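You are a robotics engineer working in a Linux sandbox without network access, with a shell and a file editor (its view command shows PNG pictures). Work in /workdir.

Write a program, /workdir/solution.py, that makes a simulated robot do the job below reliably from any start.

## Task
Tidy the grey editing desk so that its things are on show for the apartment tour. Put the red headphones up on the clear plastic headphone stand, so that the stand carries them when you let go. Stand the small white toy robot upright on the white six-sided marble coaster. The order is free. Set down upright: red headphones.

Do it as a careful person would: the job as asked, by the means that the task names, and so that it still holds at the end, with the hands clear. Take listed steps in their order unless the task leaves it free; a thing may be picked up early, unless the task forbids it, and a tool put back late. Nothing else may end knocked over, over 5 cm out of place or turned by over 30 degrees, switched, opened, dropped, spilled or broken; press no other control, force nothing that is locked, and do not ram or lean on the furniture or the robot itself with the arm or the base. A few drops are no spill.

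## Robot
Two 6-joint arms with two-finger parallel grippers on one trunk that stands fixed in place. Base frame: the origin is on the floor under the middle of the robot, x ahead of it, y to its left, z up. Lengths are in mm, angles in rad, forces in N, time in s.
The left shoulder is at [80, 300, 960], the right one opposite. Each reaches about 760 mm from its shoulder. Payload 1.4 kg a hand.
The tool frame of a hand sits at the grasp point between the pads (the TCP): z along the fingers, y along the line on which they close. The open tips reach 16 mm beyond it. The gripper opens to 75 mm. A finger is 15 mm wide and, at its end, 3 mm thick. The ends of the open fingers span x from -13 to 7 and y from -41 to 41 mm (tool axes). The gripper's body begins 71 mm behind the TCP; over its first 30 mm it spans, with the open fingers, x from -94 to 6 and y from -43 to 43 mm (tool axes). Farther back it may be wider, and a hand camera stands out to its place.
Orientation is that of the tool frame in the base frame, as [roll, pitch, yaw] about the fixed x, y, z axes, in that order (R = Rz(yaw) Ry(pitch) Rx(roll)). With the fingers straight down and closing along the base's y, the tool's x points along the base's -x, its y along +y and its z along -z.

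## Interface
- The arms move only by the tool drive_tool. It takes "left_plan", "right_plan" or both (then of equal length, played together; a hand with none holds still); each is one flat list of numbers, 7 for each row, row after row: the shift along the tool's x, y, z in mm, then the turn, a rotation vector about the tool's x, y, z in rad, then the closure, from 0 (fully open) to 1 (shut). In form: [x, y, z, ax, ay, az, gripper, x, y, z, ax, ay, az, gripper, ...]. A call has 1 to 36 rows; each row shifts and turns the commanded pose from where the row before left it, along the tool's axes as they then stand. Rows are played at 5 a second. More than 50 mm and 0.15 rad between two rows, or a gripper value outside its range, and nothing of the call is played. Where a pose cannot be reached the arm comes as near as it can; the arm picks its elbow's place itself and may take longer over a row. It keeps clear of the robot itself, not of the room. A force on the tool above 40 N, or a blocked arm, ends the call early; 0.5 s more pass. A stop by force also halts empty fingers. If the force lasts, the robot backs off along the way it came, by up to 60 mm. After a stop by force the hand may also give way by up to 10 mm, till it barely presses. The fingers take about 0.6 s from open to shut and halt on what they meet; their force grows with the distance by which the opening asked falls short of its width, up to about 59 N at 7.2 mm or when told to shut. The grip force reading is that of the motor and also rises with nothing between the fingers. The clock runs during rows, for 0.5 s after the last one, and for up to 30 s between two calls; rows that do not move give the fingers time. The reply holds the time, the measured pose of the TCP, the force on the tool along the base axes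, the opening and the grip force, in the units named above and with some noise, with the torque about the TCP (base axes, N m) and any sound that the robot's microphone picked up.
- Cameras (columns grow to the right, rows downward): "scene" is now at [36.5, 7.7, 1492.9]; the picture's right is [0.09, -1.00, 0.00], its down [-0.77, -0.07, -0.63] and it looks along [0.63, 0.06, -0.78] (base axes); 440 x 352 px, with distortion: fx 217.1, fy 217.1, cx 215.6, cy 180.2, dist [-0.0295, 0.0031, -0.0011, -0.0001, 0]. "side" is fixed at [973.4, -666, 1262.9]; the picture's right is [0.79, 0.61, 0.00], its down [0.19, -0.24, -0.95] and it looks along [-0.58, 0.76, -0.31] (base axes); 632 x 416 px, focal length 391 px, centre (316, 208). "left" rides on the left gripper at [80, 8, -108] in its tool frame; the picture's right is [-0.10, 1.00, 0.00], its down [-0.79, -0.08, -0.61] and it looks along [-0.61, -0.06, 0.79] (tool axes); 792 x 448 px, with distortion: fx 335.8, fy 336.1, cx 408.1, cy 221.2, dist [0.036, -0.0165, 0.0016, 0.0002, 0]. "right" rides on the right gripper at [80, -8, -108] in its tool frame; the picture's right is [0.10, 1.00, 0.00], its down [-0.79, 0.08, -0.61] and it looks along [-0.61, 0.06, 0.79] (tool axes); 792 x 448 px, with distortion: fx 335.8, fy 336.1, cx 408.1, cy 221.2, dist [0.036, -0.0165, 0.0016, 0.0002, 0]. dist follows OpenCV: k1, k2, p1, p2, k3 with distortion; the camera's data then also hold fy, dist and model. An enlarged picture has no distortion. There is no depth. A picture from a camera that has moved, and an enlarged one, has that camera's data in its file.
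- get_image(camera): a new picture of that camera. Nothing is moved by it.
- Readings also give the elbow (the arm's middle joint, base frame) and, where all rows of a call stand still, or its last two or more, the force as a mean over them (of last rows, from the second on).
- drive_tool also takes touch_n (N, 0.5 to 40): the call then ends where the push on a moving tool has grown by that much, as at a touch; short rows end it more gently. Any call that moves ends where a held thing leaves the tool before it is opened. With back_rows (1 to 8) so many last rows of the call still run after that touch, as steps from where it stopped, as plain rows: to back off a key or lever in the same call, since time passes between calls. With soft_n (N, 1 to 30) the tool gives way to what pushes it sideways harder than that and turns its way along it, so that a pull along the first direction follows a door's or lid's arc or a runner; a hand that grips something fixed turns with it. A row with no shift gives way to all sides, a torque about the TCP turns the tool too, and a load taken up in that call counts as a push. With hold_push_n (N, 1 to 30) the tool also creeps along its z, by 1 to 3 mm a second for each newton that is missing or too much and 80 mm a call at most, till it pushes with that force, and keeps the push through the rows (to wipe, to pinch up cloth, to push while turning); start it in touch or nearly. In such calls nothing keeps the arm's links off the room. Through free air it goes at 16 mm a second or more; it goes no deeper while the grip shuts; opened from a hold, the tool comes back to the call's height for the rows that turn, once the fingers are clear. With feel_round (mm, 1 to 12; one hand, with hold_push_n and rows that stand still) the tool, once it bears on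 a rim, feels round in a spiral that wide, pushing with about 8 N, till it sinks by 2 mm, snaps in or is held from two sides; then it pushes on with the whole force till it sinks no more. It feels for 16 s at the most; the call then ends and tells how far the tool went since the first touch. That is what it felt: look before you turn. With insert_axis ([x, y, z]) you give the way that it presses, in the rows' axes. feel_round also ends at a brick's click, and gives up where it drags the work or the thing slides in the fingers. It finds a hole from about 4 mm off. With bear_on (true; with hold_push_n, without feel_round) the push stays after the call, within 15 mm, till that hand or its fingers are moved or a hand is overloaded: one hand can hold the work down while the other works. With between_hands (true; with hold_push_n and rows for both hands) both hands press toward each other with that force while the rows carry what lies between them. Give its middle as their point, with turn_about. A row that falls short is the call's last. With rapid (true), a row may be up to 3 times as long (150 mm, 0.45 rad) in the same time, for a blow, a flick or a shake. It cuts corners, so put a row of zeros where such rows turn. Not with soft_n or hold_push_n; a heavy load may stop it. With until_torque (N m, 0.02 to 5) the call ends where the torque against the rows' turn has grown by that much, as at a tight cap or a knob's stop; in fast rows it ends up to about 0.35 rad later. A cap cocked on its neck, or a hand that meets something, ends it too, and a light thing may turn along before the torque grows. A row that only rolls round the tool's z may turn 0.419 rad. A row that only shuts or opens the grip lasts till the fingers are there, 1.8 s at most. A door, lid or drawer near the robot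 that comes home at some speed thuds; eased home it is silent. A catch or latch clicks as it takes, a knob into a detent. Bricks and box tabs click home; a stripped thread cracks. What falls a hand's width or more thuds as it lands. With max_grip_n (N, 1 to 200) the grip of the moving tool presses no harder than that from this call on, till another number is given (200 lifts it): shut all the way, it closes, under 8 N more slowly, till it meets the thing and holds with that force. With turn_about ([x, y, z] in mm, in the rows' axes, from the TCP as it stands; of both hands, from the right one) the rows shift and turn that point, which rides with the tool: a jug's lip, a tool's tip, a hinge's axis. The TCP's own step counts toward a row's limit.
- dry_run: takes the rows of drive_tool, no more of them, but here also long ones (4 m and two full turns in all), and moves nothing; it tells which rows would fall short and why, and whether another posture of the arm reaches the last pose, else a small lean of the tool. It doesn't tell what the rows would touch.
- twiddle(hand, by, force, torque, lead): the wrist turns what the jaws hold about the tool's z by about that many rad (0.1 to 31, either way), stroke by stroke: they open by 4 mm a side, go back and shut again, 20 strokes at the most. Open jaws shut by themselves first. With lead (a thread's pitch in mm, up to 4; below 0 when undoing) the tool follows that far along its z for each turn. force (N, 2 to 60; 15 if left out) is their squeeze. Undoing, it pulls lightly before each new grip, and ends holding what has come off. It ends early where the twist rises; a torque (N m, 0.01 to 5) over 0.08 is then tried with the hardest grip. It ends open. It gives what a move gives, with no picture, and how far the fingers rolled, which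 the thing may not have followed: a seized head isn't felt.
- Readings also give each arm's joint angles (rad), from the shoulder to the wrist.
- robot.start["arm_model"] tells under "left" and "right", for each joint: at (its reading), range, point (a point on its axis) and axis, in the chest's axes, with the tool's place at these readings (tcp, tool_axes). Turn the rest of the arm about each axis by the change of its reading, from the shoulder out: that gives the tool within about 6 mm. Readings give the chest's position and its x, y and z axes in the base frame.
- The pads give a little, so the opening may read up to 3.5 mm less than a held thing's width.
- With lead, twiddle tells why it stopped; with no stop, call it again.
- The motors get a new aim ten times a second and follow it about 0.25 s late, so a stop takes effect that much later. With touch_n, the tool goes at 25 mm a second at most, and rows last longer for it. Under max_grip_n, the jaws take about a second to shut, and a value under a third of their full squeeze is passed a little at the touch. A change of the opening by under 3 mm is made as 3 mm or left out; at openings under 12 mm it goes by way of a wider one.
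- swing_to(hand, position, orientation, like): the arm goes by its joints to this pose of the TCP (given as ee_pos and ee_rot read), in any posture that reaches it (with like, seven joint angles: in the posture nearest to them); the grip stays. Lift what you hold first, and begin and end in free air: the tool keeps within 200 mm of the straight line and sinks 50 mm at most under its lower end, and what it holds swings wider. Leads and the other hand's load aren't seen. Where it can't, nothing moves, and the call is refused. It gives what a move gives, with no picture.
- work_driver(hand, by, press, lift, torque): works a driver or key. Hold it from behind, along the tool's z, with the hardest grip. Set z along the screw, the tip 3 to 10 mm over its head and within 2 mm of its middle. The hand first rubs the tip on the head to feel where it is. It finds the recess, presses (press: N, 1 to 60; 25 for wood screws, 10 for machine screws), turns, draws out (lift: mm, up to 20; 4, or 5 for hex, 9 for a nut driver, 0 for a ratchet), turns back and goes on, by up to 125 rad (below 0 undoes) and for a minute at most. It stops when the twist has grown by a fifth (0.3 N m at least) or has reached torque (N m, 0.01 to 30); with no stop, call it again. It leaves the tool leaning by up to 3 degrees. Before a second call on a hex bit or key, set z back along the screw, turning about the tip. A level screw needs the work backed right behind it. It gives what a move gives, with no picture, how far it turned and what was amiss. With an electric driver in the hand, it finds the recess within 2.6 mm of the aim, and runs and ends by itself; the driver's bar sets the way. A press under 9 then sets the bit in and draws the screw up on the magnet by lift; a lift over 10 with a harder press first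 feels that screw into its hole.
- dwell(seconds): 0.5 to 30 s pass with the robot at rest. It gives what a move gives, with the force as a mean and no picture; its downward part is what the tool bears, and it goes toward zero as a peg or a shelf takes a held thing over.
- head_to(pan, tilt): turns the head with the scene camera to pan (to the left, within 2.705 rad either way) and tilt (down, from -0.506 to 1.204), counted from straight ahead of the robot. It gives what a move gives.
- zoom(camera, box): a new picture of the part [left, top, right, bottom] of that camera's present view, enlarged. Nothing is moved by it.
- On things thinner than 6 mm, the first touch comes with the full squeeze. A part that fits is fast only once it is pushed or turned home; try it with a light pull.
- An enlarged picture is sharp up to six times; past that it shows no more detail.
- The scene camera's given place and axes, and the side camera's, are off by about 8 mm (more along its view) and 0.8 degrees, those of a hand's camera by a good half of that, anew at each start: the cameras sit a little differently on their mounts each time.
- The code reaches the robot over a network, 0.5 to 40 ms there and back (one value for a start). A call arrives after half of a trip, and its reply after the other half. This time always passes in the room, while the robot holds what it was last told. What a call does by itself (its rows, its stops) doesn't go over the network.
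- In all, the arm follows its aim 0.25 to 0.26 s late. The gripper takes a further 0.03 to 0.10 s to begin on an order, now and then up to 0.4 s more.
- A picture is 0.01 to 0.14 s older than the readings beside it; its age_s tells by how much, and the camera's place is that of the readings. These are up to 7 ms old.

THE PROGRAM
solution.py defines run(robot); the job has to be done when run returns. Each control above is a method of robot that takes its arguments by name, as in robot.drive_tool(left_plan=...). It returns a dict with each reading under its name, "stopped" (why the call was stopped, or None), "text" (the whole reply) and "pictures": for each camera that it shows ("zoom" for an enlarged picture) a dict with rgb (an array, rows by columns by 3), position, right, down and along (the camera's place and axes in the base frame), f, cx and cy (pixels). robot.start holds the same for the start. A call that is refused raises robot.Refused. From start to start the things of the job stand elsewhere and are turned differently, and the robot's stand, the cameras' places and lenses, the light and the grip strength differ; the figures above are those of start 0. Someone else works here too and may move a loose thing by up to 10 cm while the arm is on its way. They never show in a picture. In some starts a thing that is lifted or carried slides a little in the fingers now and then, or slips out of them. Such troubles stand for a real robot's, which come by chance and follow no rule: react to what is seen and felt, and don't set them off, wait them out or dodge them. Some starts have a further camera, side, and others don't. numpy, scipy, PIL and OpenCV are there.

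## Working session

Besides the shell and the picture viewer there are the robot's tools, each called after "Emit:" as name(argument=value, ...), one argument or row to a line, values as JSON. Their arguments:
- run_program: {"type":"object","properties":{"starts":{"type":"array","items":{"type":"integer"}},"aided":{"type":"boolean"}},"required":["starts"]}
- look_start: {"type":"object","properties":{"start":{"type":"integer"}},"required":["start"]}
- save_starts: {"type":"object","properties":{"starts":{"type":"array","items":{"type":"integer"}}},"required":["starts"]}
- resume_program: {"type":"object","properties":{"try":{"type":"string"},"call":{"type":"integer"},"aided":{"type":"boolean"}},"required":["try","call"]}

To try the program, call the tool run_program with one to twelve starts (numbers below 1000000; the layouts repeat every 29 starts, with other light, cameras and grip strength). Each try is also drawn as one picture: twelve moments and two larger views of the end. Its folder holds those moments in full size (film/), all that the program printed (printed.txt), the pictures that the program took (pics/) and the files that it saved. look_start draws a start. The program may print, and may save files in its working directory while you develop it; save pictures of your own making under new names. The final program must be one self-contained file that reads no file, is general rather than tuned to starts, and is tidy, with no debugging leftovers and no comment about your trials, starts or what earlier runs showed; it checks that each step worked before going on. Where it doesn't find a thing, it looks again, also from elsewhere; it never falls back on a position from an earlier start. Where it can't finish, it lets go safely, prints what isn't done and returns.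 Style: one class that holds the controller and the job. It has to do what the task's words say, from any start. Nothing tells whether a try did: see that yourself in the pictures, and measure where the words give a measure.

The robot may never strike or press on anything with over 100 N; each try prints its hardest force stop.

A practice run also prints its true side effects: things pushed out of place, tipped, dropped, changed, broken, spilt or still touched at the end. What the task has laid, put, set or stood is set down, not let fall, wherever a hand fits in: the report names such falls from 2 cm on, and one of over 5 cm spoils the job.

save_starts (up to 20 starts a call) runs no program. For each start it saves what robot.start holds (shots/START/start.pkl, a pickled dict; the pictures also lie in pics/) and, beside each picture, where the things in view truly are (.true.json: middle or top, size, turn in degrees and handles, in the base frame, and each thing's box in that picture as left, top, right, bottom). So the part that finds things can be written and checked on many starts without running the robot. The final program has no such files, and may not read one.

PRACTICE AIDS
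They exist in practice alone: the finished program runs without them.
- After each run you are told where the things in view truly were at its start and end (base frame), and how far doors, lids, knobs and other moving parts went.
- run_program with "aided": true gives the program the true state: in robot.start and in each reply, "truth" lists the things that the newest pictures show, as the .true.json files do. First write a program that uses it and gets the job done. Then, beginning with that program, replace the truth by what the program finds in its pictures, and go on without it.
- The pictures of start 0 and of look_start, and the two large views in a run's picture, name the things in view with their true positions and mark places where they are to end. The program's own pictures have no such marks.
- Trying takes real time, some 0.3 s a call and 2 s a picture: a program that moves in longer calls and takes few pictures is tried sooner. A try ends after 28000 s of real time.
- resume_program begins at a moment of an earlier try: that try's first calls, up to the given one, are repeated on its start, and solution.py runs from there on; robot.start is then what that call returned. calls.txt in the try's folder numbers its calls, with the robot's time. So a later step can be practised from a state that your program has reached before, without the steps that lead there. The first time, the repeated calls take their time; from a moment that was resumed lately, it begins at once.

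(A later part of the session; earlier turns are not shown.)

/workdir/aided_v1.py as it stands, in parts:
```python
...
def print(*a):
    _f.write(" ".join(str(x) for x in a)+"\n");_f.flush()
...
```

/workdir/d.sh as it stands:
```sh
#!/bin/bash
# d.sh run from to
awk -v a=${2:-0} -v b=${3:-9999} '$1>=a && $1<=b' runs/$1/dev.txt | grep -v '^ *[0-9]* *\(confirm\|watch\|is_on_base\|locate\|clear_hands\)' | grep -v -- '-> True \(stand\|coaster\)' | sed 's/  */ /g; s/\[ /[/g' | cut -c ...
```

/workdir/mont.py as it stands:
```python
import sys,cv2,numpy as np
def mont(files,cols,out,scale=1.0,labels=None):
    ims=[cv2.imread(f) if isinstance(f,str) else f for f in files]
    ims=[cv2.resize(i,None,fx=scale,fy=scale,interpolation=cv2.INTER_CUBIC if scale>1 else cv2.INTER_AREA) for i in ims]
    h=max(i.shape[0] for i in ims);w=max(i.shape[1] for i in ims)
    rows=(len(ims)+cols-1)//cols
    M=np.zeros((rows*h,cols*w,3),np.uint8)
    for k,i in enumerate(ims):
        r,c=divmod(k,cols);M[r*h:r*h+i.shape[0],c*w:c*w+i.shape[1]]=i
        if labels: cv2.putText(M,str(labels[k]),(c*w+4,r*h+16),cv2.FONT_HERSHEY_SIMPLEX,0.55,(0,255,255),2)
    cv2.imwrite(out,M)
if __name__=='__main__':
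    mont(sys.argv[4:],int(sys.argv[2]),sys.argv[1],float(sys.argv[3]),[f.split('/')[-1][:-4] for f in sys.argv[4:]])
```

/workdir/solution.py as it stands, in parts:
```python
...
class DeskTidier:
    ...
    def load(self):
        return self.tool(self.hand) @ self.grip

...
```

Emit:
run_program(
  starts=[1,19,22,24,25,4],
  aided=true,
)

```text
start 1: the program ran to its end; ended at 91 s after 101 calls; force stops 0; side effects: none; picture: runs/011_start1/film.png
truly, at the start (base frame, mm): red headphones middle [460.0, 63.0, 794.0], turned 45.0 degrees; headphone stand middle [660.0, -215.0, 880.0], turned -68.0 degrees; toy robot middle [709.0, 207.0, 917.0], turned -93.0 degrees; marble coaster middle [566.0, -80.0, 765.0], turned 61.0 degrees; power adapter middle [507.0, 384.0, 771.0], turned 125.0 degrees; video cable middle [426.0, 469.0, 763.0]; wide video plug middle [308.0, 451.0, 764.0], turned -148.0 degrees; left monitor middle [392.0, 615.0, 935.0], turned -26.0 degrees; left monitor screen middle [383.0, 599.0, 1080.0], turned to -0.0 degrees (shut -2.0, open 18.0); left desk drawer middle [139.0, 447.0, 683.0], slid to 0.0 (shut 0.0, open 300.0); right monitor middle [779.0, 228.0, 935.0], turned -66.0 degrees; right desk drawer middle [595.0, -9.0, 683.0], slid to 0.0 (shut 0.0, open 180.0); left white drawer middle [228.0, 672.0, 792.0], slid to 0.0 (shut 0.0, open 180.0); right monitor screen middle [762.0, 221.0, 1080.0], turned to -0.0 degrees (shut -2.0, open 18.0); card reader middle [228.0, 692.0, 868.0], turned -57.0 degrees; printer print button middle [805.0, -380.0, 777.0], slid to -0.0 (shut 0.0, open 2.0)
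truly, at the end (base frame, mm): red headphones middle [663.0, -216.0, 906.0], turned 87.0 degrees; headphone stand middle [660.0, -215.0, 880.0], turned -68.0 degrees; toy robot middle [573.0, -82.0, 819.0], turned -132.0 degrees; marble coaster middle [566.0, -80.0, 765.0], turned 61.0 degrees; wide video plug middle [308.0, 451.0, 764.0], turned -148.0 degrees; video cable middle [426.0, 469.0, 763.0]; power adapter middle [507.0, 384.0, 771.0], turned 125.0 degrees; left monitor screen middle [383.0, 599.0, 1080.0], turned to -0.0 degrees (shut -2.0, open 18.0); left monitor middle [392.0, 615.0, 935.0], turned -26.0 degrees; charging cable middle [616.0, 341.0, 763.0]; left desk drawer middle [139.0, 447.0, 683.0], slid to 0.0 (shut 0.0, open 300.0); card reader middle [228.0, 692.0, 868.0], turned -57.0 degrees; left white drawer middle [228.0, 672.0, 792.0], slid to 0.0 (shut 0.0, open 180.0)
truly, parts that move: left monitor screen turns from -2 (shut) to 18 (open) degrees: -0 at the start, -0 to -0 on the way, -0 at the end; left desk drawer slides from 0 (shut) to 300 (open) mm: 0 at the start, 0 to 0 on the way, 0 at the end; right desk drawer slides from 0 (shut) to 180 (open) mm: 0 at the start, 0 to 0 on the way, 0 at the end; left white drawer slides from 0 (shut) to 180 (open) mm: 0 at the start, 0 to 0 on the way, 0 at the end; right monitor screen turns from -2 (shut) to 18 (open) degrees: -0 at the start, -0.1 to -0 on the way, -0.1 at the end; printer print button slides from 0 (shut) to 2 (open) mm: -0 at the start, -0 to -0 on the way, -0 at the end; printer power button slides from 0 (shut) to 2 (open) mm: -0 at the start, -0 to -0 on the way, -0 at the end; left monitor power button slides from 0 (shut) to 2 (open) mm: -0 at the start, -0 to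 -0 on the way, -0 at the end
Done: the headphones on the stand.
Done: the toy on the coaster.
calls 101 cpu 14

start 19: the program ran to its end; ended at 127 s after 137 calls; force stops 0; side effects: none; picture: runs/011_start19/film.png
truly, at the start (base frame, mm): red headphones middle [460.0, -7.0, 794.0], turned 45.0 degrees; headphone stand middle [757.0, -323.0, 880.0], turned 64.0 degrees; toy robot middle [709.0, 136.0, 917.0], turned -93.0 degrees; marble coaster middle [694.0, -150.0, 765.0], turned 177.0 degrees; wide video plug middle [308.0, 380.0, 764.0], turned -148.0 degrees; left monitor middle [392.0, 544.0, 935.0], turned -26.0 degrees; charging cable middle [616.0, 270.0, 763.0]; left monitor screen middle [383.0, 528.0, 1080.0], turned to -0.0 degrees (shut -2.0, open 18.0); left desk drawer middle [139.0, 376.0, 683.0], slid to 0.0 (shut 0.0, open 300.0); left white drawer middle [228.0, 601.0, 792.0], slid to 0.0 (shut 0.0, open 180.0); right desk drawer middle [595.0, -80.0, 683.0], slid to 0.0 (shut 0.0, open 180.0); card reader middle [228.0, 621.0, 868.0], turned -57.0 degrees; plug adapter middle [157.0, 595.0, 863.0], turned -20.0 degrees; right monitor middle [779.0, 157.0, 935.0], turned -66.0 degrees; right monitor screen middle [762.0, 150.0, 1080.0], turned to -0.0 degrees (shut -2.0, open 18.0)
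truly, at the end (base frame, mm): red headphones middle [758.0, -325.0, 905.0], turned 86.0 degrees; headphone stand middle [757.0, -323.0, 880.0], turned 64.0 degrees; toy robot middle [698.0, -152.0, 819.0], turned -82.0 degrees; marble coaster middle [694.0, -150.0, 765.0], turned 177.0 degrees; memory stick middle [244.0, 495.0, 864.0], turned -41.0 degrees; wide video plug middle [308.0, 380.0, 764.0], turned -148.0 degrees; left monitor screen middle [383.0, 528.0, 1080.0], turned to -0.0 degrees (shut -2.0, open 18.0); left monitor middle [392.0, 544.0, 935.0], turned -26.0 degrees; card reader middle [228.0, 621.0, 868.0], turned -57.0 degrees; left white drawer middle [228.0, 601.0, 792.0], slid to 0.0 (shut 0.0, open 180.0); left desk drawer middle [139.0, 376.0, 683.0], slid to 0.0 (shut 0.0, open 300.0); charging cable middle [616.0, 270.0, 763.0]; right desk drawer middle [595.0, -80.0, 683.0], slid to 0.0 (shut 0.0, open 180.0)
truly, parts that move: left monitor screen turns from -2 (shut) to 18 (open) degrees: -0 at the start, -0 to -0 on the way, -0 at the end; left desk drawer slides from 0 (shut) to 300 (open) mm: 0 at the start, 0 to 0 on the way, 0 at the end; left white drawer slides from 0 (shut) to 180 (open) mm: 0 at the start, 0 to 0 on the way, 0 at the end; right desk drawer slides from 0 (shut) to 180 (open) mm: 0 at the start, 0 to 0 on the way, 0 at the end; right monitor screen turns from -2 (shut) to 18 (open) degrees: -0 at the start, -0.1 to -0 on the way, -0.1 at the end; left monitor power button slides from 0 (shut) to 2 (open) mm: -0 at the start, -0 to -0 on the way, -0 at the end; right white drawer slides from 0 (shut) to 180 (open) mm: 0 at the start, 0 to 0 on the way, 0 at the end; right monitor power button slides from 0 (shut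) to 2 (open) mm: -0 at the start, -0 to -0 on the way, -0 at the end
Done: the headphones on the stand.
Done: the toy on the coaster.
calls 137 cpu 21

start 22: the program ran to its end; ended at 92 s after 97 calls; force stops 0; side effects: none; picture: runs/011_start22/film.png
truly, at the start (base frame, mm): red headphones middle [495.0, 28.0, 794.0], turned 45.0 degrees; headphone stand middle [742.0, -312.0, 880.0], turned -89.0 degrees; toy robot middle [745.0, 172.0, 917.0], turned -93.0 degrees; marble coaster middle [670.0, -122.0, 765.0], turned -74.0 degrees; wide video plug middle [344.0, 416.0, 764.0], turned -148.0 degrees; video cable middle [461.0, 434.0, 763.0]; charging cable middle [651.0, 306.0, 763.0]; left monitor middle [427.0, 580.0, 935.0], turned -26.0 degrees; left desk drawer middle [175.0, 411.0, 683.0], slid to 0.0 (shut 0.0, open 300.0); left monitor screen middle [418.0, 563.0, 1080.0], turned to -0.0 degrees (shut -2.0, open 18.0); left white drawer middle [263.0, 637.0, 792.0], slid to 0.0 (shut 0.0, open 180.0); right desk drawer middle [631.0, -45.0, 683.0], slid to 0.0 (shut 0.0, open 180.0); right monitor middle [815.0, 192.0, 935.0], turned -66.0 degrees
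truly, at the end (base frame, mm): red headphones middle [740.0, -312.0, 904.0], turned 88.0 degrees; headphone stand middle [742.0, -312.0, 880.0], turned -89.0 degrees; toy robot middle [674.0, -122.0, 819.0], turned -130.0 degrees; marble coaster middle [670.0, -122.0, 765.0], turned -74.0 degrees; wide video plug middle [344.0, 416.0, 764.0], turned -148.0 degrees; memory stick middle [279.0, 530.0, 864.0], turned -41.0 degrees; left monitor screen middle [418.0, 563.0, 1080.0], turned to -0.0 degrees (shut -2.0, open 18.0); left monitor middle [427.0, 580.0, 935.0], turned -26.0 degrees; left desk drawer middle [175.0, 411.0, 683.0], slid to 0.0 (shut 0.0, open 300.0); card reader middle [263.0, 656.0, 868.0], turned -57.0 degrees; left white drawer middle [263.0, 637.0, 792.0], slid to 0.0 (shut 0.0, open 180.0); charging cable middle [651.0, 306.0, 763.0]
truly, parts that move: left desk drawer slides from 0 (shut) to 300 (open) mm: 0 at the start, 0 to 0 on the way, 0 at the end; left monitor screen turns from -2 (shut) to 18 (open) degrees: -0 at the start, -0 to -0 on the way, -0 at the end; left white drawer slides from 0 (shut) to 180 (open) mm: 0 at the start, 0 to 0 on the way, 0 at the end; right desk drawer slides from 0 (shut) to 180 (open) mm: 0 at the start, 0 to 0 on the way, 0 at the end; left monitor power button slides from 0 (shut) to 2 (open) mm: -0 at the start, -0 to -0 on the way, -0 at the end; right white drawer slides from 0 (shut) to 180 (open) mm: 0 at the start, 0 to 0 on the way, 0 at the end; right monitor power button slides from 0 (shut) to 2 (open) mm: -0 at the start, -0 to -0 on the way, -0 at the end; printer print button slides from 0 (shut) to 2 (open) mm: -0 at the start, -0 to -0 on the way, -0 at the end
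Done: the headphones on the stand.
Done: the toy on the coaster.
calls 97 cpu 19

start 24: the program ran to its end; ended at 133 s after 180 calls; force stops 0; side effects: toy robot tipped; picture: runs/011_start24/film.png
truly, at the start (base frame, mm): red headphones middle [460.0, 63.0, 794.0], turned 45.0 degrees; headphone stand middle [730.0, -194.0, 880.0], turned -11.0 degrees; toy robot middle [709.0, 207.0, 917.0], turned -93.0 degrees; marble coaster middle [668.0, -46.0, 765.0], turned -43.0 degrees; wide video plug middle [378.0, 467.0, 764.0], turned 144.0 degrees; video cable middle [426.0, 469.0, 763.0]; wide video plug middle [308.0, 451.0, 764.0], turned -148.0 degrees; charging cable middle [616.0, 341.0, 763.0]; memory stick middle [244.0, 565.0, 864.0], turned -41.0 degrees; left monitor middle [392.0, 615.0, 935.0], turned -26.0 degrees; left monitor screen middle [383.0, 599.0, 1080.0], turned to -0.0 degrees (shut -2.0, open 18.0); left desk drawer middle [139.0, 447.0, 683.0], slid to 0.0 (shut 0.0, open 300.0); right monitor middle [779.0, 228.0, 935.0], turned -66.0 degrees; right desk drawer middle [595.0, -9.0, 683.0], slid to 0.0 (shut 0.0, open 180.0); left white drawer middle [228.0, 672.0, 792.0], slid to 0.0 (shut 0.0, open 180.0); right monitor screen middle [762.0, 221.0, 1080.0], turned to -0.0 degrees (shut -2.0, open 18.0)
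truly, at the end (base frame, mm): red headphones middle [732.0, -193.0, 904.0], turned 71.0 degrees; headphone stand middle [730.0, -194.0, 880.0], turned -11.0 degrees; toy robot middle [547.0, 215.0, 779.0], turned -125.0 degrees; marble coaster middle [668.0, -46.0, 765.0], turned -43.0 degrees; wide video plug middle [308.0, 451.0, 764.0], turned -148.0 degrees; wide video plug middle [378.0, 467.0, 764.0], turned 144.0 degrees; video cable middle [426.0, 469.0, 763.0]; memory stick middle [244.0, 565.0, 864.0], turned -41.0 degrees; left monitor screen middle [383.0, 599.0, 1080.0], turned to -0.0 degrees (shut -2.0, open 18.0); left monitor middle [392.0, 615.0, 935.0], turned -26.0 degrees; charging cable middle [616.0, 341.0, 763.0]; left desk drawer middle [139.0, 447.0, 683.0], slid to 0.0 (shut 0.0, open 300.0); card reader middle [228.0, 692.0, 868.0], turned -57.0 degrees; left white drawer middle [228.0, 672.0, 792.0], slid to 0.0 (shut 0.0, open 180.0)
truly, parts that move: left monitor screen turns from -2 (shut) to 18 (open) degrees: -0 at the start, -0 to -0 on the way, -0 at the end; left desk drawer slides from 0 (shut) to 300 (open) mm: 0 at the start, 0 to 0 on the way, 0 at the end; right desk drawer slides from 0 (shut) to 180 (open) mm: 0 at the start, 0 to 0 on the way, 0 at the end; left white drawer slides from 0 (shut) to 180 (open) mm: 0 at the start, 0 to 0 on the way, 0 at the end; right monitor screen turns from -2 (shut) to 18 (open) degrees: -0 at the start, -0.1 to -0 on the way, -0.1 at the end; printer power button slides from 0 (shut) to 2 (open) mm: -0 at the start, -0 to -0 on the way, -0 at the end; left monitor power button slides from 0 (shut) to 2 (open) mm: -0 at the start, -0 to -0 on the way, -0 at the end; right white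 drawer slides from 0 (shut) to 180 (open) mm: 0 at the start, 0 to 0 on the way, 0 at the end
Setback: the left arm was stopped: stopped in row 8 (left hand): the held thing left the tool; the commanded pose is now the measured one.
Setback: the toy can't be made out in the hand.
Setback: the toy slipped out of the fingers.
Setback: the left arm was stopped: stopped in row 7 (left hand): the held thing left the tool; the commanded pose is now the measured one.
Setback: the toy can't be made out in the hand.
Setback: the toy slipped out of the fingers.
Setback: no hand can take the toy to the coaster.
Setback: no hand can take the toy to the coaster.
Setback: no hand can take the toy to the coaster.
Setback: no hand can take the toy to the coaster.
Setback: no hand can take the toy to the coaster.
Setback: no hand can take the toy to the coaster.
Setback: no hand can take the toy to the coaster.
Setback: no hand can take the toy to the coaster.
Setback: no hand can take the toy to the coaster.
Setback: no hand can take the toy to the coaster.
Setback: no hand can take the toy to the coaster.
Setback: no hand can take the toy to the coaster.
Done: the headphones on the stand.
Not done: the toy on the coaster.
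calls 180 cpu 46

start 25: the program ran to its end; ended at 95 s after 107 calls; force stops 0; side effects: none; picture: runs/011_start25/film.png
truly, at the start (base frame, mm): red headphones middle [460.0, -7.0, 794.0], turned 45.0 degrees; headphone stand middle [809.0, -249.0, 880.0], turned -12.0 degrees; toy robot middle [709.0, 136.0, 917.0], turned -93.0 degrees; marble coaster middle [582.0, -177.0, 765.0], turned -23.0 degrees; wide video plug middle [308.0, 380.0, 764.0], turned -148.0 degrees; left monitor middle [392.0, 544.0, 935.0], turned -26.0 degrees; charging cable middle [616.0, 270.0, 763.0]; left monitor screen middle [383.0, 528.0, 1080.0], turned to -0.0 degrees (shut -2.0, open 18.0); left desk drawer middle [139.0, 376.0, 683.0], slid to 0.0 (shut 0.0, open 300.0); left white drawer middle [228.0, 601.0, 792.0], slid to 0.0 (shut 0.0, open 180.0); right desk drawer middle [595.0, -80.0, 683.0], slid to 0.0 (shut 0.0, open 180.0); card reader middle [228.0, 621.0, 868.0], turned -57.0 degrees; plug adapter middle [157.0, 595.0, 863.0], turned -20.0 degrees; right monitor middle [779.0, 157.0, 935.0], turned -66.0 degrees; right monitor screen middle [762.0, 150.0, 1080.0], turned to -0.0 degrees (shut -2.0, open 18.0)
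truly, at the end (base frame, mm): red headphones middle [810.0, -247.0, 904.0], turned 88.0 degrees; headphone stand middle [809.0, -249.0, 880.0], turned -12.0 degrees; toy robot middle [588.0, -178.0, 819.0], turned -131.0 degrees; marble coaster middle [582.0, -177.0, 765.0], turned -23.0 degrees; wide video plug middle [308.0, 380.0, 764.0], turned -148.0 degrees; memory stick middle [244.0, 495.0, 864.0], turned -41.0 degrees; left monitor screen middle [383.0, 528.0, 1080.0], turned to -0.0 degrees (shut -2.0, open 18.0); left monitor middle [392.0, 544.0, 935.0], turned -26.0 degrees; card reader middle [228.0, 621.0, 868.0], turned -57.0 degrees; left white drawer middle [228.0, 601.0, 792.0], slid to 0.0 (shut 0.0, open 180.0); left desk drawer middle [139.0, 376.0, 683.0], slid to 0.0 (shut 0.0, open 300.0); charging cable middle [616.0, 270.0, 763.0]; right desk drawer middle [595.0, -80.0, 683.0], slid to 0.0 (shut 0.0, open 180.0)
truly, parts that move: left monitor screen turns from -2 (shut) to 18 (open) degrees: -0 at the start, -0 to -0 on the way, -0 at the end; left desk drawer slides from 0 (shut) to 300 (open) mm: 0 at the start, 0 to 0 on the way, 0 at the end; left white drawer slides from 0 (shut) to 180 (open) mm: 0 at the start, 0 to 0 on the way, 0 at the end; right desk drawer slides from 0 (shut) to 180 (open) mm: 0 at the start, 0 to 0 on the way, 0 at the end; right monitor screen turns from -2 (shut) to 18 (open) degrees: -0 at the start, -0.1 to -0 on the way, -0.1 at the end; left monitor power button slides from 0 (shut) to 2 (open) mm: -0 at the start, -0 to -0 on the way, -0 at the end; right white drawer slides from 0 (shut) to 180 (open) mm: 0 at the start, 0 to 0 on the way, 0 at the end; right monitor power button slides from 0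 (shut) to 2 (open) mm: -0 at the start, -0 to -0 on the way, -0 at the end
Done: the headphones on the stand.
Done: the toy on the coaster.
calls 107 cpu 15

start 4: the program ran to its end; ended at 89 s after 102 calls; force stops 0; side effects: none; picture: runs/011_start4/film.png
truly, at the start (base frame, mm): red headphones middle [460.0, 63.0, 794.0], turned 45.0 degrees; headphone stand middle [676.0, -272.0, 880.0], turned 105.0 degrees; toy robot middle [709.0, 207.0, 917.0], turned -93.0 degrees; marble coaster middle [655.0, -56.0, 765.0], turned -74.0 degrees; video cable middle [426.0, 469.0, 763.0]; wide video plug middle [308.0, 451.0, 764.0], turned -148.0 degrees; charging cable middle [616.0, 341.0, 763.0]; left monitor middle [392.0, 615.0, 935.0], turned -26.0 degrees; left monitor screen middle [383.0, 599.0, 1080.0], turned to -0.0 degrees (shut -2.0, open 18.0); left desk drawer middle [139.0, 447.0, 683.0], slid to 0.0 (shut 0.0, open 300.0); right monitor middle [779.0, 228.0, 935.0], turned -66.0 degrees; right desk drawer middle [595.0, -9.0, 683.0], slid to 0.0 (shut 0.0, open 180.0); left white drawer middle [228.0, 672.0, 792.0], slid to 0.0 (shut 0.0, open 180.0); right monitor screen middle [762.0, 221.0, 1080.0], turned to -0.0 degrees (shut -2.0, open 18.0); card reader middle [228.0, 692.0, 868.0], turned -57.0 degrees; plug adapter middle [157.0, 666.0, 863.0], turned -20.0 degrees
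truly, at the end (base frame, mm): red headphones middle [677.0, -273.0, 905.0], turned 80.0 degrees; headphone stand middle [676.0, -272.0, 880.0], turned 105.0 degrees; toy robot middle [658.0, -57.0, 819.0], turned -118.0 degrees; marble coaster middle [655.0, -56.0, 765.0], turned -74.0 degrees; wide video plug middle [308.0, 451.0, 764.0], turned -148.0 degrees; memory stick middle [244.0, 565.0, 864.0], turned -41.0 degrees; left monitor screen middle [383.0, 599.0, 1080.0], turned to -0.0 degrees (shut -2.0, open 18.0); left monitor middle [392.0, 615.0, 935.0], turned -26.0 degrees; charging cable middle [616.0, 341.0, 763.0]; left desk drawer middle [139.0, 447.0, 683.0], slid to 0.0 (shut 0.0, open 300.0); left white drawer middle [228.0, 672.0, 792.0], slid to 0.0 (shut 0.0, open 180.0)
truly, parts that move: left monitor screen turns from -2 (shut) to 18 (open) degrees: -0 at the start, -0 to -0 on the way, -0 at the end; left desk drawer slides from 0 (shut) to 300 (open) mm: 0 at the start, 0 to 0 on the way, 0 at the end; right desk drawer slides from 0 (shut) to 180 (open) mm: 0 at the start, 0 to 0 on the way, 0 at the end; left white drawer slides from 0 (shut) to 180 (open) mm: 0 at the start, 0 to 0 on the way, 0 at the end; right monitor screen turns from -2 (shut) to 18 (open) degrees: -0 at the start, -0.1 to -0 on the way, -0.1 at the end; left monitor power button slides from 0 (shut) to 2 (open) mm: -0 at the start, -0 to -0 on the way, -0 at the end; right white drawer slides from 0 (shut) to 180 (open) mm: 0 at the start, 0 to 0 on the way, 0 at the end; right monitor power button slides from 0 (shut) to 2 (open) mm: -0 at the start, -0 to -0 on the way, -0 at the end
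Done: the headphones on the stand.
Done: the toy on the coaster.
calls 102 cpu 15
```

```bash
cd /workdir && ./d.sh 011_start24 58 130 190 | grep -v 'fingers\|-> True headph' | head -120
```

```text
 58 search toy 24 0.79 [687.1 201.3 915.9] yaw -92 tilt 1.9 TRUE [709. 207. 917.] yaw -93 tilt 0 0.2s
 58 -> True toy [687.1 201.3 915.9] yaw -92 tilt 1.9 TRUE [709. 207. 917.] yaw -93 tilt 0
 58 -> True off [0. 1.2 1.4]
 58 survey toy
 62 search toy 24 0.78 [687.2 201.4 915.8] yaw -92 tilt 1.9 TRUE [709. 207. 917.] yaw -93 tilt 0 0.2s
 62 -> True toy [687.1 201.3 915.9] yaw -93 tilt 1.8 TRUE [709. 207. 917.] yaw -93 tilt 0
 62 -> False off [44.9 252.6 95.7]
 62 plan toy
 62 -> left g0 stop None
 62 pick toy left
 62 travel left
 63 drive left 12 t=58 [552.2 210.5 975.8] F [-7.7, 2.2, -1.0] gap 74.9 
 64 sight left toy 42 45
 65 search toy 30 0.73 [682.7 200.3 915.6] yaw -94 tilt 0.6 TRUE [709. 207. 917.] yaw -93 tilt 0 0.3s
 65 -> [687.1 201.3 917. ] yaw -94 tilt 0.0 bias [-23.3 -3.7 1.4] lean [0.3 -0.3 -0.5] mount 0.67
 66 drive left 6 t=60 [621.4 204.5 980.3] F [-7.3, 0.8, -1.2] gap 74.9 
 66 sight left toy 15 15
 67 search toy 30 0.71 [687.9 204.8 916.1] yaw -93 tilt 1.0 TRUE [709. 207. 917.] yaw -93 tilt 0 0.3s
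 67 -> [687.1 201.3 917. ] yaw -93 tilt 0.0 bias [-25.2 -7.6 1.2] lean [0.1 -1.2 -0.2] mount 0.67
 68 drive left 4 t=62 [650.1 202.7 962.6] F [-1.6, -0.9, -0.5] gap 74.9 
 68 sight left toy 12 10
 69 search toy 30 0.72 [687. 201.6 917.3] yaw -93 tilt 0.4 TRUE [709. 207. 917.] yaw -93 tilt 0 0.3s
 69 -> [687.1 201.3 917. ] yaw -93 tilt 0.0 bias [-24.8 -7.7 1.2] lean [0.2 -0.9 -0.4] mount 0.67
 70 drive left 4 t=64 [683.5 201.3 946.7] F [-7.9, 0.2, 0.5] gap 74.9 
 71 drive left 4 t=66 [684.4 201.3 947.1] F [-2.5, 0.4, 0.9] gap 52.6 
 71 draw_clear
 72 drive left 4 t=67 [673.4 202.4 952. ] F [2.3, -0.6, -1.9] gap 52.6 load [674.7 202.6 921.8] yaw -94 tilt 2.6 TRUE [697. 209. 921.] yaw -93 tilt 3 
 73 drive left 3 t=69 [674. 201.5 975. ] F [8.8, -1.6, -1.0] gap 52.3 load [676.3 201.5 944.9] yaw -94 tilt 0.7 TRUE [697. 209. 942.] yaw -91 tilt 1 
 73 carry
 75 search toy 17 0.68 [673.4 202.2 943.3] yaw -91 tilt 1.5 TRUE [697. 209. 942.] yaw -91 tilt 1 0.2s
 75 -> 7.1
 76 drive left 8 t=71 [641.8 58.4 999.4] F [0.6, 0.2, -0.8] gap 30.5 load [650.6 55.9 969. ] yaw -103 tilt 18.8 TRUE [425. 237. 781.] yaw 38 tilt 91 !!! ['heard: thud', 'stopped in row 8 (le
 76 XX carry the left arm was stopped: stopped in row 8 (left hand): the held thing left the tool; the commanded pose is now the measured one
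 76 draw_clear
 76 carry
 78 search toy 17 0.21 [659.2 51.5 966. ] yaw -106 tilt 25.4 TRUE [422. 237. 782.] yaw 33 tilt 89 0.2s
 78 XX watch the toy can't be made out in the hand
 78 XX carry the toy can't be made out in the hand
 78 put_aside
 78 draw_clear
 78 carry
 80 search toy 17 0.23 [607.8 64.7 986.7] yaw -108 tilt 30.1 TRUE [420. 235. 780.] yaw 31 tilt 88 0.2s
 81 drive left 5 t=74 [558.2 47.1 934.2] F [6.7, -2.8, -0.3] gap 0.0 load [561.7 46. 902.7] yaw -111 tilt 8.6 TRUE [420. 235. 780.] yaw 31 tilt 88 
 81 survey toy
 82 drive left 6 t=75 [508.2 69. 966.3] F [4.9, -1.5, -1.5] gap 0.0 
 82 travel left
 83 drive left 14 t=79 [304.6 322.5 977.3] F [2.9, -1.1, 0.2] gap 74.9 
 87 search toy 72 0.51 [674.2 194.3 916.2] yaw 18 tilt 1.9 TRUE [420. 235. 780.] yaw 31 tilt 88 0.7s
 87 search toy 432 0.70 [397.3 230.4 779.1] yaw 29 tilt 86.6 TRUE [420. 235. 780.] yaw 31 tilt 88 3.6s
 87 search toy 72 0.60 [395. 199. 793.] yaw 34 tilt 15.7 TRUE [420. 235. 780.] yaw 31 tilt 88 0.7s
 88 search toy 24 0.22 [406.6 247.6 808.7] yaw 30 tilt 3.4 TRUE [420. 235. 780.] yaw 31 tilt 88 0.2s
 88 search toy 144 0.64 [396.9 229.9 779.6] yaw 30 tilt 87.7 TRUE [420. 235. 780.] yaw 31 tilt 88 0.3s
 88 search toy 24 0.25 [406.2 208.8 793.5] yaw 35 tilt 9.4 TRUE [420. 235. 780.] yaw 31 tilt 88 0.2s
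 88 -> True toy [397. 230. 779.5] yaw 30 tilt 87.9 TRUE [420. 235. 780.] yaw 31 tilt 88
 88 -> False off [-245.2 281.4 -40.7]
 88 plan toy
 88 -> left g18 stop None
 88 pick toy left
 88 travel left
 89 drive left 15 t=88 [399.8 205.5 919.4] F [-9.5, 4.5, -1.6] gap 74.9 
 90 sight left toy 42 45
 91 search toy 30 0.64 [391.7 224.5 780.2] yaw 30 tilt 86.5 TRUE [420. 235. 780.] yaw 31 tilt 88 0.3s
 91 -> [397. 230. 779.] yaw 30 tilt 86.0 bias [-33.7 -9.3 -1. ] lean [-6.2 -1.3 -1.6] mount 0.69
 92 drive left 7 t=90 [411.4 191.3 855.7] F [-1.0, -0.5, 0.5] gap 74.9 
 92 sight left toy 15 15
 93 search toy 30 0.59 [391. 229.8 777.3] yaw 31 tilt 87.1 TRUE [420. 235. 780.] yaw 31 tilt 88 0.3s
 93 -> [397. 230. 779.] yaw 31 tilt 86.0 bias [-25.7 -6.2 1.5] lean [-3.8 -2.4 -1.2] mount 0.69
 94 drive left 4 t=92 [418. 195. 819.4] F [-6.9, 2.7, 0.5] gap 74.9 
 94 sight left toy 12 10
 95 search toy 30 0.59 [394.3 230.8 779.9] yaw 30 tilt 86.5 TRUE [420. 235. 780.] yaw 31 tilt 88 0.3s
 95 -> [397. 230. 779.] yaw 30 tilt 86.0 bias [-22.6 -6.4 1. ] lean [-2.9 -2.9 -0.9] mount 0.69
 96 drive left 4 t=94 [412.2 206. 786.6] F [1.4, -1.5, 1.4] gap 74.9 
 97 drive left 4 t=96 [411.9 206.9 786.2] F [2.3, -1.5, 1.9] gap 52.8 
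 97 draw_clear
 98 drive left 4 t=98 [409.5 207.7 802. ] F [-5.3, 2.3, -1.7] gap 52.8 load [394.4 230.8 795.2] yaw 30 tilt 86.9 TRUE [418. 237. 796.] yaw 32 tilt 89 
 99 drive left 2 t=99 [414.1 204.8 817.1] F [3.3, -2.0, -2.7] gap 52.8 load [399.1 227.8 809.9] yaw 31 tilt 86.1 TRUE [422. 235. 811.] yaw 33 tilt 88 
 99 carry
101 search toy 17 0.51 [398.4 229.6 811.1] yaw 33 tilt 84.5 TRUE [422. 235. 811.] yaw 33 tilt 88 0.2s
101 -> 6.9
102 drive left 7 t=101 [489.6 106.3 850.7] F [-8.9, 5.7, -0.7] gap 28.3 load [477. 126.8 832.9] yaw 40 tilt 59.1 TRUE [547. 215. 779.] yaw -125 tilt 86 !!! ['stopped in row 7 (left hand): th
102 XX carry the left arm was stopped: stopped in row 7 (left hand): the held thing left the tool; the commanded pose is now the measured one
102 draw_clear
102 carry
104 search toy 17 0.07 [467. 125. 884.4] yaw 37 tilt 105.0 TRUE [547. 215. 779.] yaw -125 tilt 86 0.2s
104 XX watch the toy can't be made out in the hand
104 XX carry the toy can't be made out in the hand
104 put_aside
104 draw_clear
104 carry
106 search toy 17 0.03 [475.5 116.7 878.3] yaw 38 tilt 108.3 TRUE [547. 215. 779.] yaw -125 tilt 86 0.2s
107 drive left 7 t=104 [463. 89. 861.7] F [4.4, -3.0, -0.1] gap 0.0 load [456.3 99.8 834.6] yaw 51 tilt 30.5 TRUE [547. 215. 779.] yaw -125 tilt 86 
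107 survey toy
108 drive left 7 t=106 [432.7 106.8 918.4] F [1.2, -1.8, -1.1] gap 0.0 
108 travel left
109 drive left 11 t=108 [308.6 322.9 979. ] F [2.7, -1.0, 0.0] gap 74.9 
113 search toy 72 0.50 [675.2 194.4 916. ] yaw 17 tilt 1.1 TRUE [547. 215. 779.] yaw -125 tilt 86 0.6s
113 search toy 432 0.54 [516.6 206.2 788.7] yaw 68 tilt 89.7 TRUE [547. 215. 779.] yaw -125 tilt 86 3.0s
113 search toy 72 0.51 [685.6 196.9 905.3] yaw 17 tilt 4.8 TRUE [547. 215. 779.] yaw -125 tilt 86 0.6s
114 search toy 24 0.28 [521.5 177.1 808.4] yaw 158 tilt 1.8 TRUE [547. 215. 779.] yaw -125 tilt 86 0.2s
114 search toy 144 0.42 [518.2 205.2 788.4] yaw 29 tilt 90.3 TRUE [547. 215. 779.] yaw -125 tilt 86 0.4s
114 search toy 24 0.31 [518.6 175.5 813.8] yaw 152 tilt 5.8 TRUE [547. 215. 779.] yaw -125 tilt 86 0.2s
114 -> False toy None TRUE [547. 215. 779.] yaw -125 tilt 86
115 search toy 72 0.48 [495.1 192.6 807.6] yaw 173 tilt 0.6 TRUE [547. 215. 779.] yaw -125 tilt 86 0.6s
115 search toy 432 0.61 [525.6 210.8 778.6] yaw 53 tilt 86.0 TRUE [547. 215. 779.] yaw -125 tilt 86 2.7s
115 search toy 72 0.62 [482.8 212.3 808.8] yaw 46 tilt 26.1 TRUE [547. 215. 779.] yaw -125 tilt 86 0.6s
116 search toy 24 0.25 [510.9 212.4 808. ] yaw 142 tilt 1.6 TRUE [547. 215. 779.] yaw -125 tilt 86 0.2s
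116 search toy 144 0.42 [518.2 205.2 788.6] yaw 17 tilt 90.3 TRUE [547. 215. 779.] yaw -125 tilt 86 0.4s
116 search toy 24 0.27 [517.6 214.3 797.1] yaw 143 tilt 6.0 TRUE [547. 215. 779.] yaw -125 tilt 86 0.2s
116 -> True toy [523. 209.4 780.8] yaw 55 tilt 91.1 TRUE [547. 215. 779.] yaw -125 tilt 86
116 -> False off [-119.1 260.8 -39.4]
116 survey headphones
120 search toy 24 0.24 [504. 203.9 807.5] yaw -1 tilt 2.1 TRUE [547. 215. 779.] yaw -125 tilt 86 0.2s
120 search toy 144 0.42 [518.2 205.2 788.5] yaw 22 tilt 90.5 TRUE [547. 215. 779.] yaw -125 tilt 86 0.4s
120 search toy 24 0.29 [507.7 210.3 809.4] yaw 78 tilt 11.2 TRUE [547. 215. 779.] yaw -125 tilt 86 0.2s
120 -> True toy [523.1 209.5 780.8] yaw 55 tilt 91.1 TRUE [547. 215. 779.] yaw -125 tilt 86
120 -> True off [0.5 1.4 1. ]
120 survey toy
124 search toy 24 0.27 [510.9 212.3 807.9] yaw 142 tilt 1.9 TRUE [547. 215. 779.] yaw -125 tilt 86 0.2s
124 search toy 144 0.41 [518.2 205.2 788.5] yaw 16 tilt 90.4 TRUE [547. 215. 779.] yaw -125 tilt 86 0.4s
124 search toy 24 0.29 [519.6 212.7 796.8] yaw 135 tilt 10.9 TRUE [547. 215. 779.] yaw -125 tilt 86 0.2s
```

View /workdir/runs/011_start24/film.png

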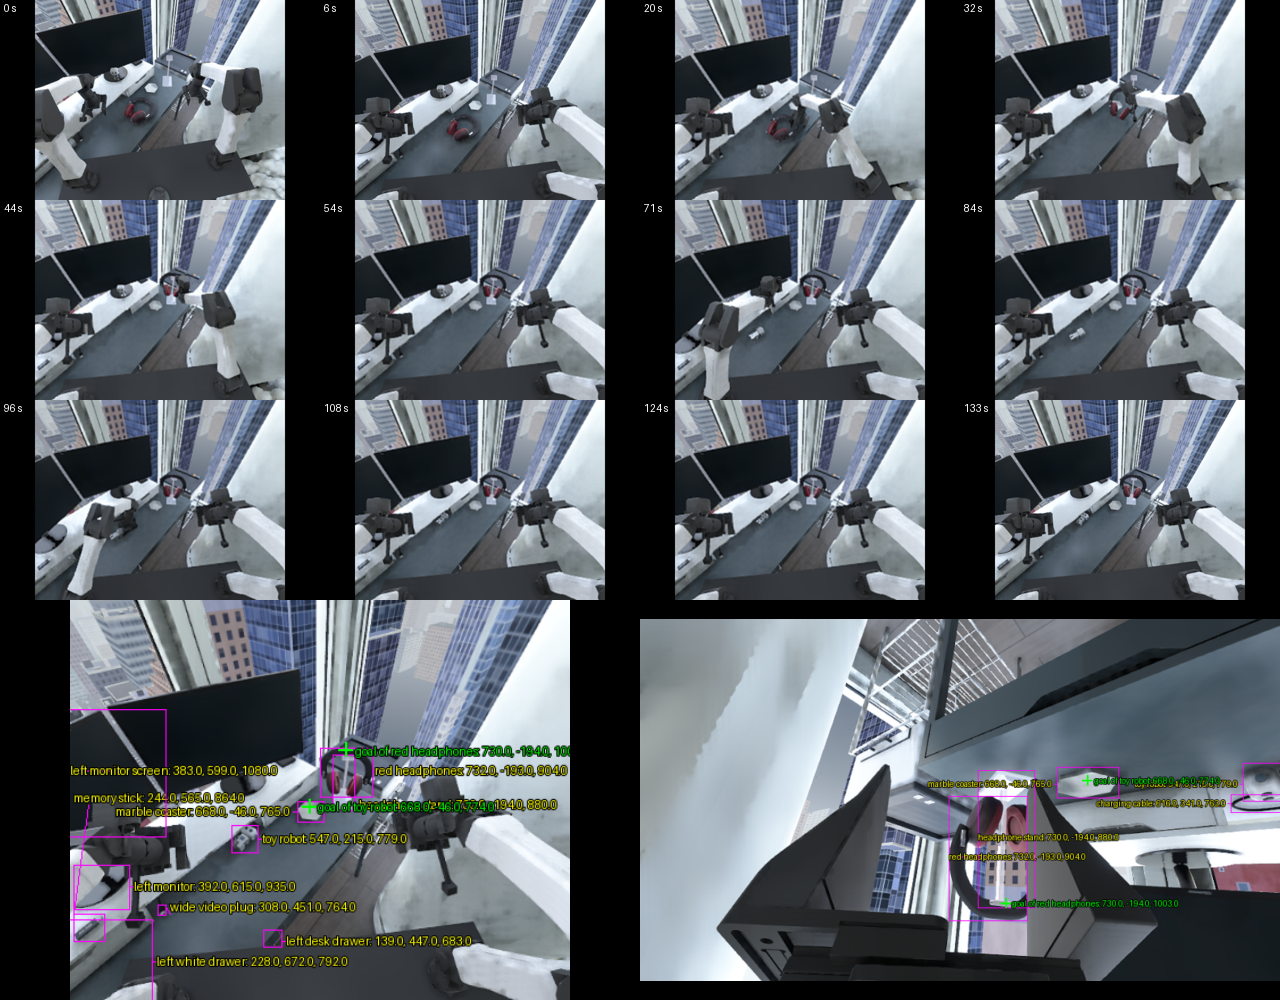

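```bash
cd /workdir && sed -n '70,80p' runs/011_start24/calls.txt | cut -c1-200; python - <<'P'
import pickle,numpy as np
L=pickle.load(open('runs/011_start24/log.pkl','rb'))
for i in (70,72,75,101):
    c,k,r,p=L[i]
    print(i+1,c,{a:b for a,b in k.items() if 'plan' not in a},r['left_grasp_force'],r['left_finger_gap'],r['time_s'],[l for l in r['text'].split('\n') if not l.startswith(('left','right','truth','chest','head '))])
plan=L[75][1]['left_plan'];print(np.array(plan).reshape(-1,7).round(2))
open('solution.py','w').write('''
import numpy as np
PLAN=%r
def run(robot):
    rows=np.array(PLAN).reshape(-1,7)
    for r in list(rows)+[np.r_[np.zeros(6),1]]*2:
        a=robot.drive_tool(left_plan=[float(x) for x in r])
        robot.get_image(camera='left')
        t=[(x['centre'],x['yaw'],x['tilt']) for x in a.get('truth',[]) if x['name']=='toy robot']
        print(a['time_s'],a['left_ee_pos'],a['left_finger_gap'],a['left_grasp_force'],t,a['stopped'])
'''%plan)
P
```

```text
70 63.7 s drive_tool
71 66.0 s drive_tool
72 67.3 s drive_tool
73 68.6 s drive_tool
74 68.6 s zoom
75 68.6 s get_image
76 71.3 s drive_tool
77 71.3 s zoom
78 71.4 s get_image
79 71.6 s zoom
80 71.6 s get_image
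71 drive_tool {'max_grip_n': 30} 26.6 52.6 66.0 ['time_s: 66.0']
73 drive_tool {} 27.0 52.3 68.6 ['time_s: 68.6']
76 drive_tool {} 0.1 30.5 71.3 ['time_s: 71.3', 'heard: thud', 'stopped in row 8 (left hand): the held thing left the tool; the commanded pose is now the measured one']
102 drive_tool {} 0.1 28.3 101.3 ['time_s: 101.3', 'stopped in row 7 (left hand): the held thing left the tool; the commanded pose is now the measured one']
[[ 6.000e-02 -1.354e+01 -2.730e+00  2.000e-02 -3.000e-02  0.000e+00
   1.000e+00]
 [-5.000e-02 -1.726e+01 -3.130e+00  2.000e-02 -3.000e-02  0.000e+00
   1.000e+00]
 [-2.400e-01 -2.253e+01 -3.510e+00  3.000e-02 -4.000e-02  1.000e-02
   1.000e+00]
 [-5.300e-01 -2.633e+01 -3.220e+00  4.000e-02 -5.000e-02  1.000e-02
   1.000e+00]
 [-7.900e-01 -2.642e+01 -2.200e+00  4.000e-02 -5.000e-02  1.000e-02
   1.000e+00]
 [-8.500e-01 -2.277e+01 -1.000e+00  3.000e-02 -4.000e-02  1.000e-02
   1.000e+00]
 [-7.500e-01 -1.752e+01 -1.700e-01  2.000e-02 -3.000e-02  0.000e+00
   1.000e+00]
 [-6.300e-01 -1.380e+01  2.300e-01  2.000e-02 -3.000e-02  0.000e+00
   1.000e+00]]
```

Emit:
resume_program(
  try="011_start24",
  call=75,
  aided=true,
)

```text
start 24: the program ran to its end; ended at 76 s after 20 calls; force stops 0; side effects: toy robot tipped; picture: runs/012_start24/film.png
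truly, at the start (base frame, mm): red headphones middle [460.0, 63.0, 794.0], turned 45.0 degrees; headphone stand middle [730.0, -194.0, 880.0], turned -11.0 degrees; toy robot middle [709.0, 207.0, 917.0], turned -93.0 degrees; marble coaster middle [668.0, -46.0, 765.0], turned -43.0 degrees; wide video plug middle [378.0, 467.0, 764.0], turned 144.0 degrees; video cable middle [426.0, 469.0, 763.0]; wide video plug middle [308.0, 451.0, 764.0], turned -148.0 degrees; charging cable middle [616.0, 341.0, 763.0]; memory stick middle [244.0, 565.0, 864.0], turned -41.0 degrees; left monitor middle [392.0, 615.0, 935.0], turned -26.0 degrees; left monitor screen middle [383.0, 599.0, 1080.0], turned to -0.0 degrees (shut -2.0, open 18.0); left desk drawer middle [139.0, 447.0, 683.0], slid to 0.0 (shut 0.0, open 300.0); right monitor middle [779.0, 228.0, 935.0], turned -66.0 degrees; right desk drawer middle [595.0, -9.0, 683.0], slid to 0.0 (shut 0.0, open 180.0); left white drawer middle [228.0, 672.0, 792.0], slid to 0.0 (shut 0.0, open 180.0); right monitor screen middle [762.0, 221.0, 1080.0], turned to -0.0 degrees (shut -2.0, open 18.0)
truly, at the end (base frame, mm): red headphones middle [732.0, -193.0, 904.0], turned 71.0 degrees; headphone stand middle [730.0, -194.0, 880.0], turned -11.0 degrees; toy robot middle [583.0, 308.0, 880.0], turned 47.0 degrees; marble coaster middle [668.0, -46.0, 765.0], turned -43.0 degrees; right monitor screen middle [762.0, 221.0, 1080.0], turned to -0.1 degrees (shut -2.0, open 18.0); right monitor power button middle [848.0, -10.0, 936.0], slid to -0.0 (shut 0.0, open 2.0); right monitor middle [779.0, 228.0, 935.0], turned -66.0 degrees; right white drawer middle [795.0, 106.0, 792.0], slid to 0.0 (shut 0.0, open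 180.0); hard drive middle [917.0, 66.0, 868.0], turned -53.0 degrees; pen middle [852.0, 117.0, 780.0], turned -46.0 degrees; right desk drawer middle [595.0, -9.0, 683.0], slid to 0.0 (shut 0.0, open 180.0); charging cable middle [616.0, 341.0, 763.0]
truly, parts that move: left monitor screen turns from -2 (shut) to 18 (open) degrees: -0 at the start, -0 to -0 on the way, -0 at the end; left desk drawer slides from 0 (shut) to 300 (open) mm: 0 at the start, 0 to 0 on the way, 0 at the end; right desk drawer slides from 0 (shut) to 180 (open) mm: 0 at the start, 0 to 0 on the way, 0 at the end; left white drawer slides from 0 (shut) to 180 (open) mm: 0 at the start, 0 to 0 on the way, 0 at the end; right monitor screen turns from -2 (shut) to 18 (open) degrees: -0 at the start, -0.1 to -0 on the way, -0.1 at the end; printer power button slides from 0 (shut) to 2 (open) mm: -0 at the start, -0 to -0 on the way, -0 at the end; right white drawer slides from 0 (shut) to 180 (open) mm: 0 at the start, 0 to 0 on the way, 0 at the end; right monitor power button slides from 0 (shut) to 2 (open) mm: -0 at the start, -0 to -0 on the way, -0 at the end
69.4 [696.9, 199.6, 979.1] 52.3 26.9 [([696.0, 201.0, 947.0], -92.0, 2)] None
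70.1 [691.4, 181.6, 978.8] 52.3 27.2 [([691.0, 182.0, 947.0], -93.0, 4)] None
70.8 [686.4, 158.9, 979.7] 52.3 27.0 [([688.0, 158.0, 948.0], -95.0, 6)] None
71.6 [680.9, 134.8, 982.6] 53.3 0.0 [([674.0, 131.0, 911.0], -96.0, 9)] None
72.4 [680.2, 129.2, 984.0] 32.4 0.1 [([583.0, 306.0, 882.0], 47.0, 88)] stopped in row 1 (left hand): the held thing left the tool; the commanded pose is now the measured one
73.1 [676.3, 108.9, 985.1] 12.2 0.0 [([583.0, 308.0, 880.0], 47.0, 88)] None
73.9 [672.6, 90.9, 988.8] 0.0 4.6 [([583.0, 308.0, 880.0], 47.0, 88)] None
74.6 [670.3, 77.2, 994.1] 0.0 4.8 [([583.0, 308.0, 880.0], 47.0, 88)] None
75.4 [670.2, 77.0, 994.1] 0.0 4.9 [([583.0, 308.0, 880.0], 47.0, 88)] None
76.1 [670.1, 77.0, 994.0] 0.0 4.9 [([583.0, 308.0, 880.0], 47.0, 88)] None
```

```bash
cd /workdir && ls runs/012_start24/pics runs/012_start24/film; python mont.py v/slip.png 3 0.55 $(ls runs/012_start24/pics/*left.png | grep -v 000_ | sed -n '2,7p')
```

```text
runs/012_start24/film:
00_0s.png
01_6s.png
02_13s.png
03_25s.png
04_32s.png
05_38s.png
06_44s.png
07_49s.png
08_54s.png
09_66s.png
10_72s.png
11_76s.png

runs/012_start24/pics:
087_left.json
087_left.png
089_left.json
089_left.png
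091_left.json
091_left.png
093_left.json
093_left.png
096_left.json
096_left.png
098_left.json
098_left.png
100_left.json
100_left.png
102_left.json
102_left.png
104_left.json
104_left.png
106_left.json
106_left.png
108_left.json
108_left.png
```

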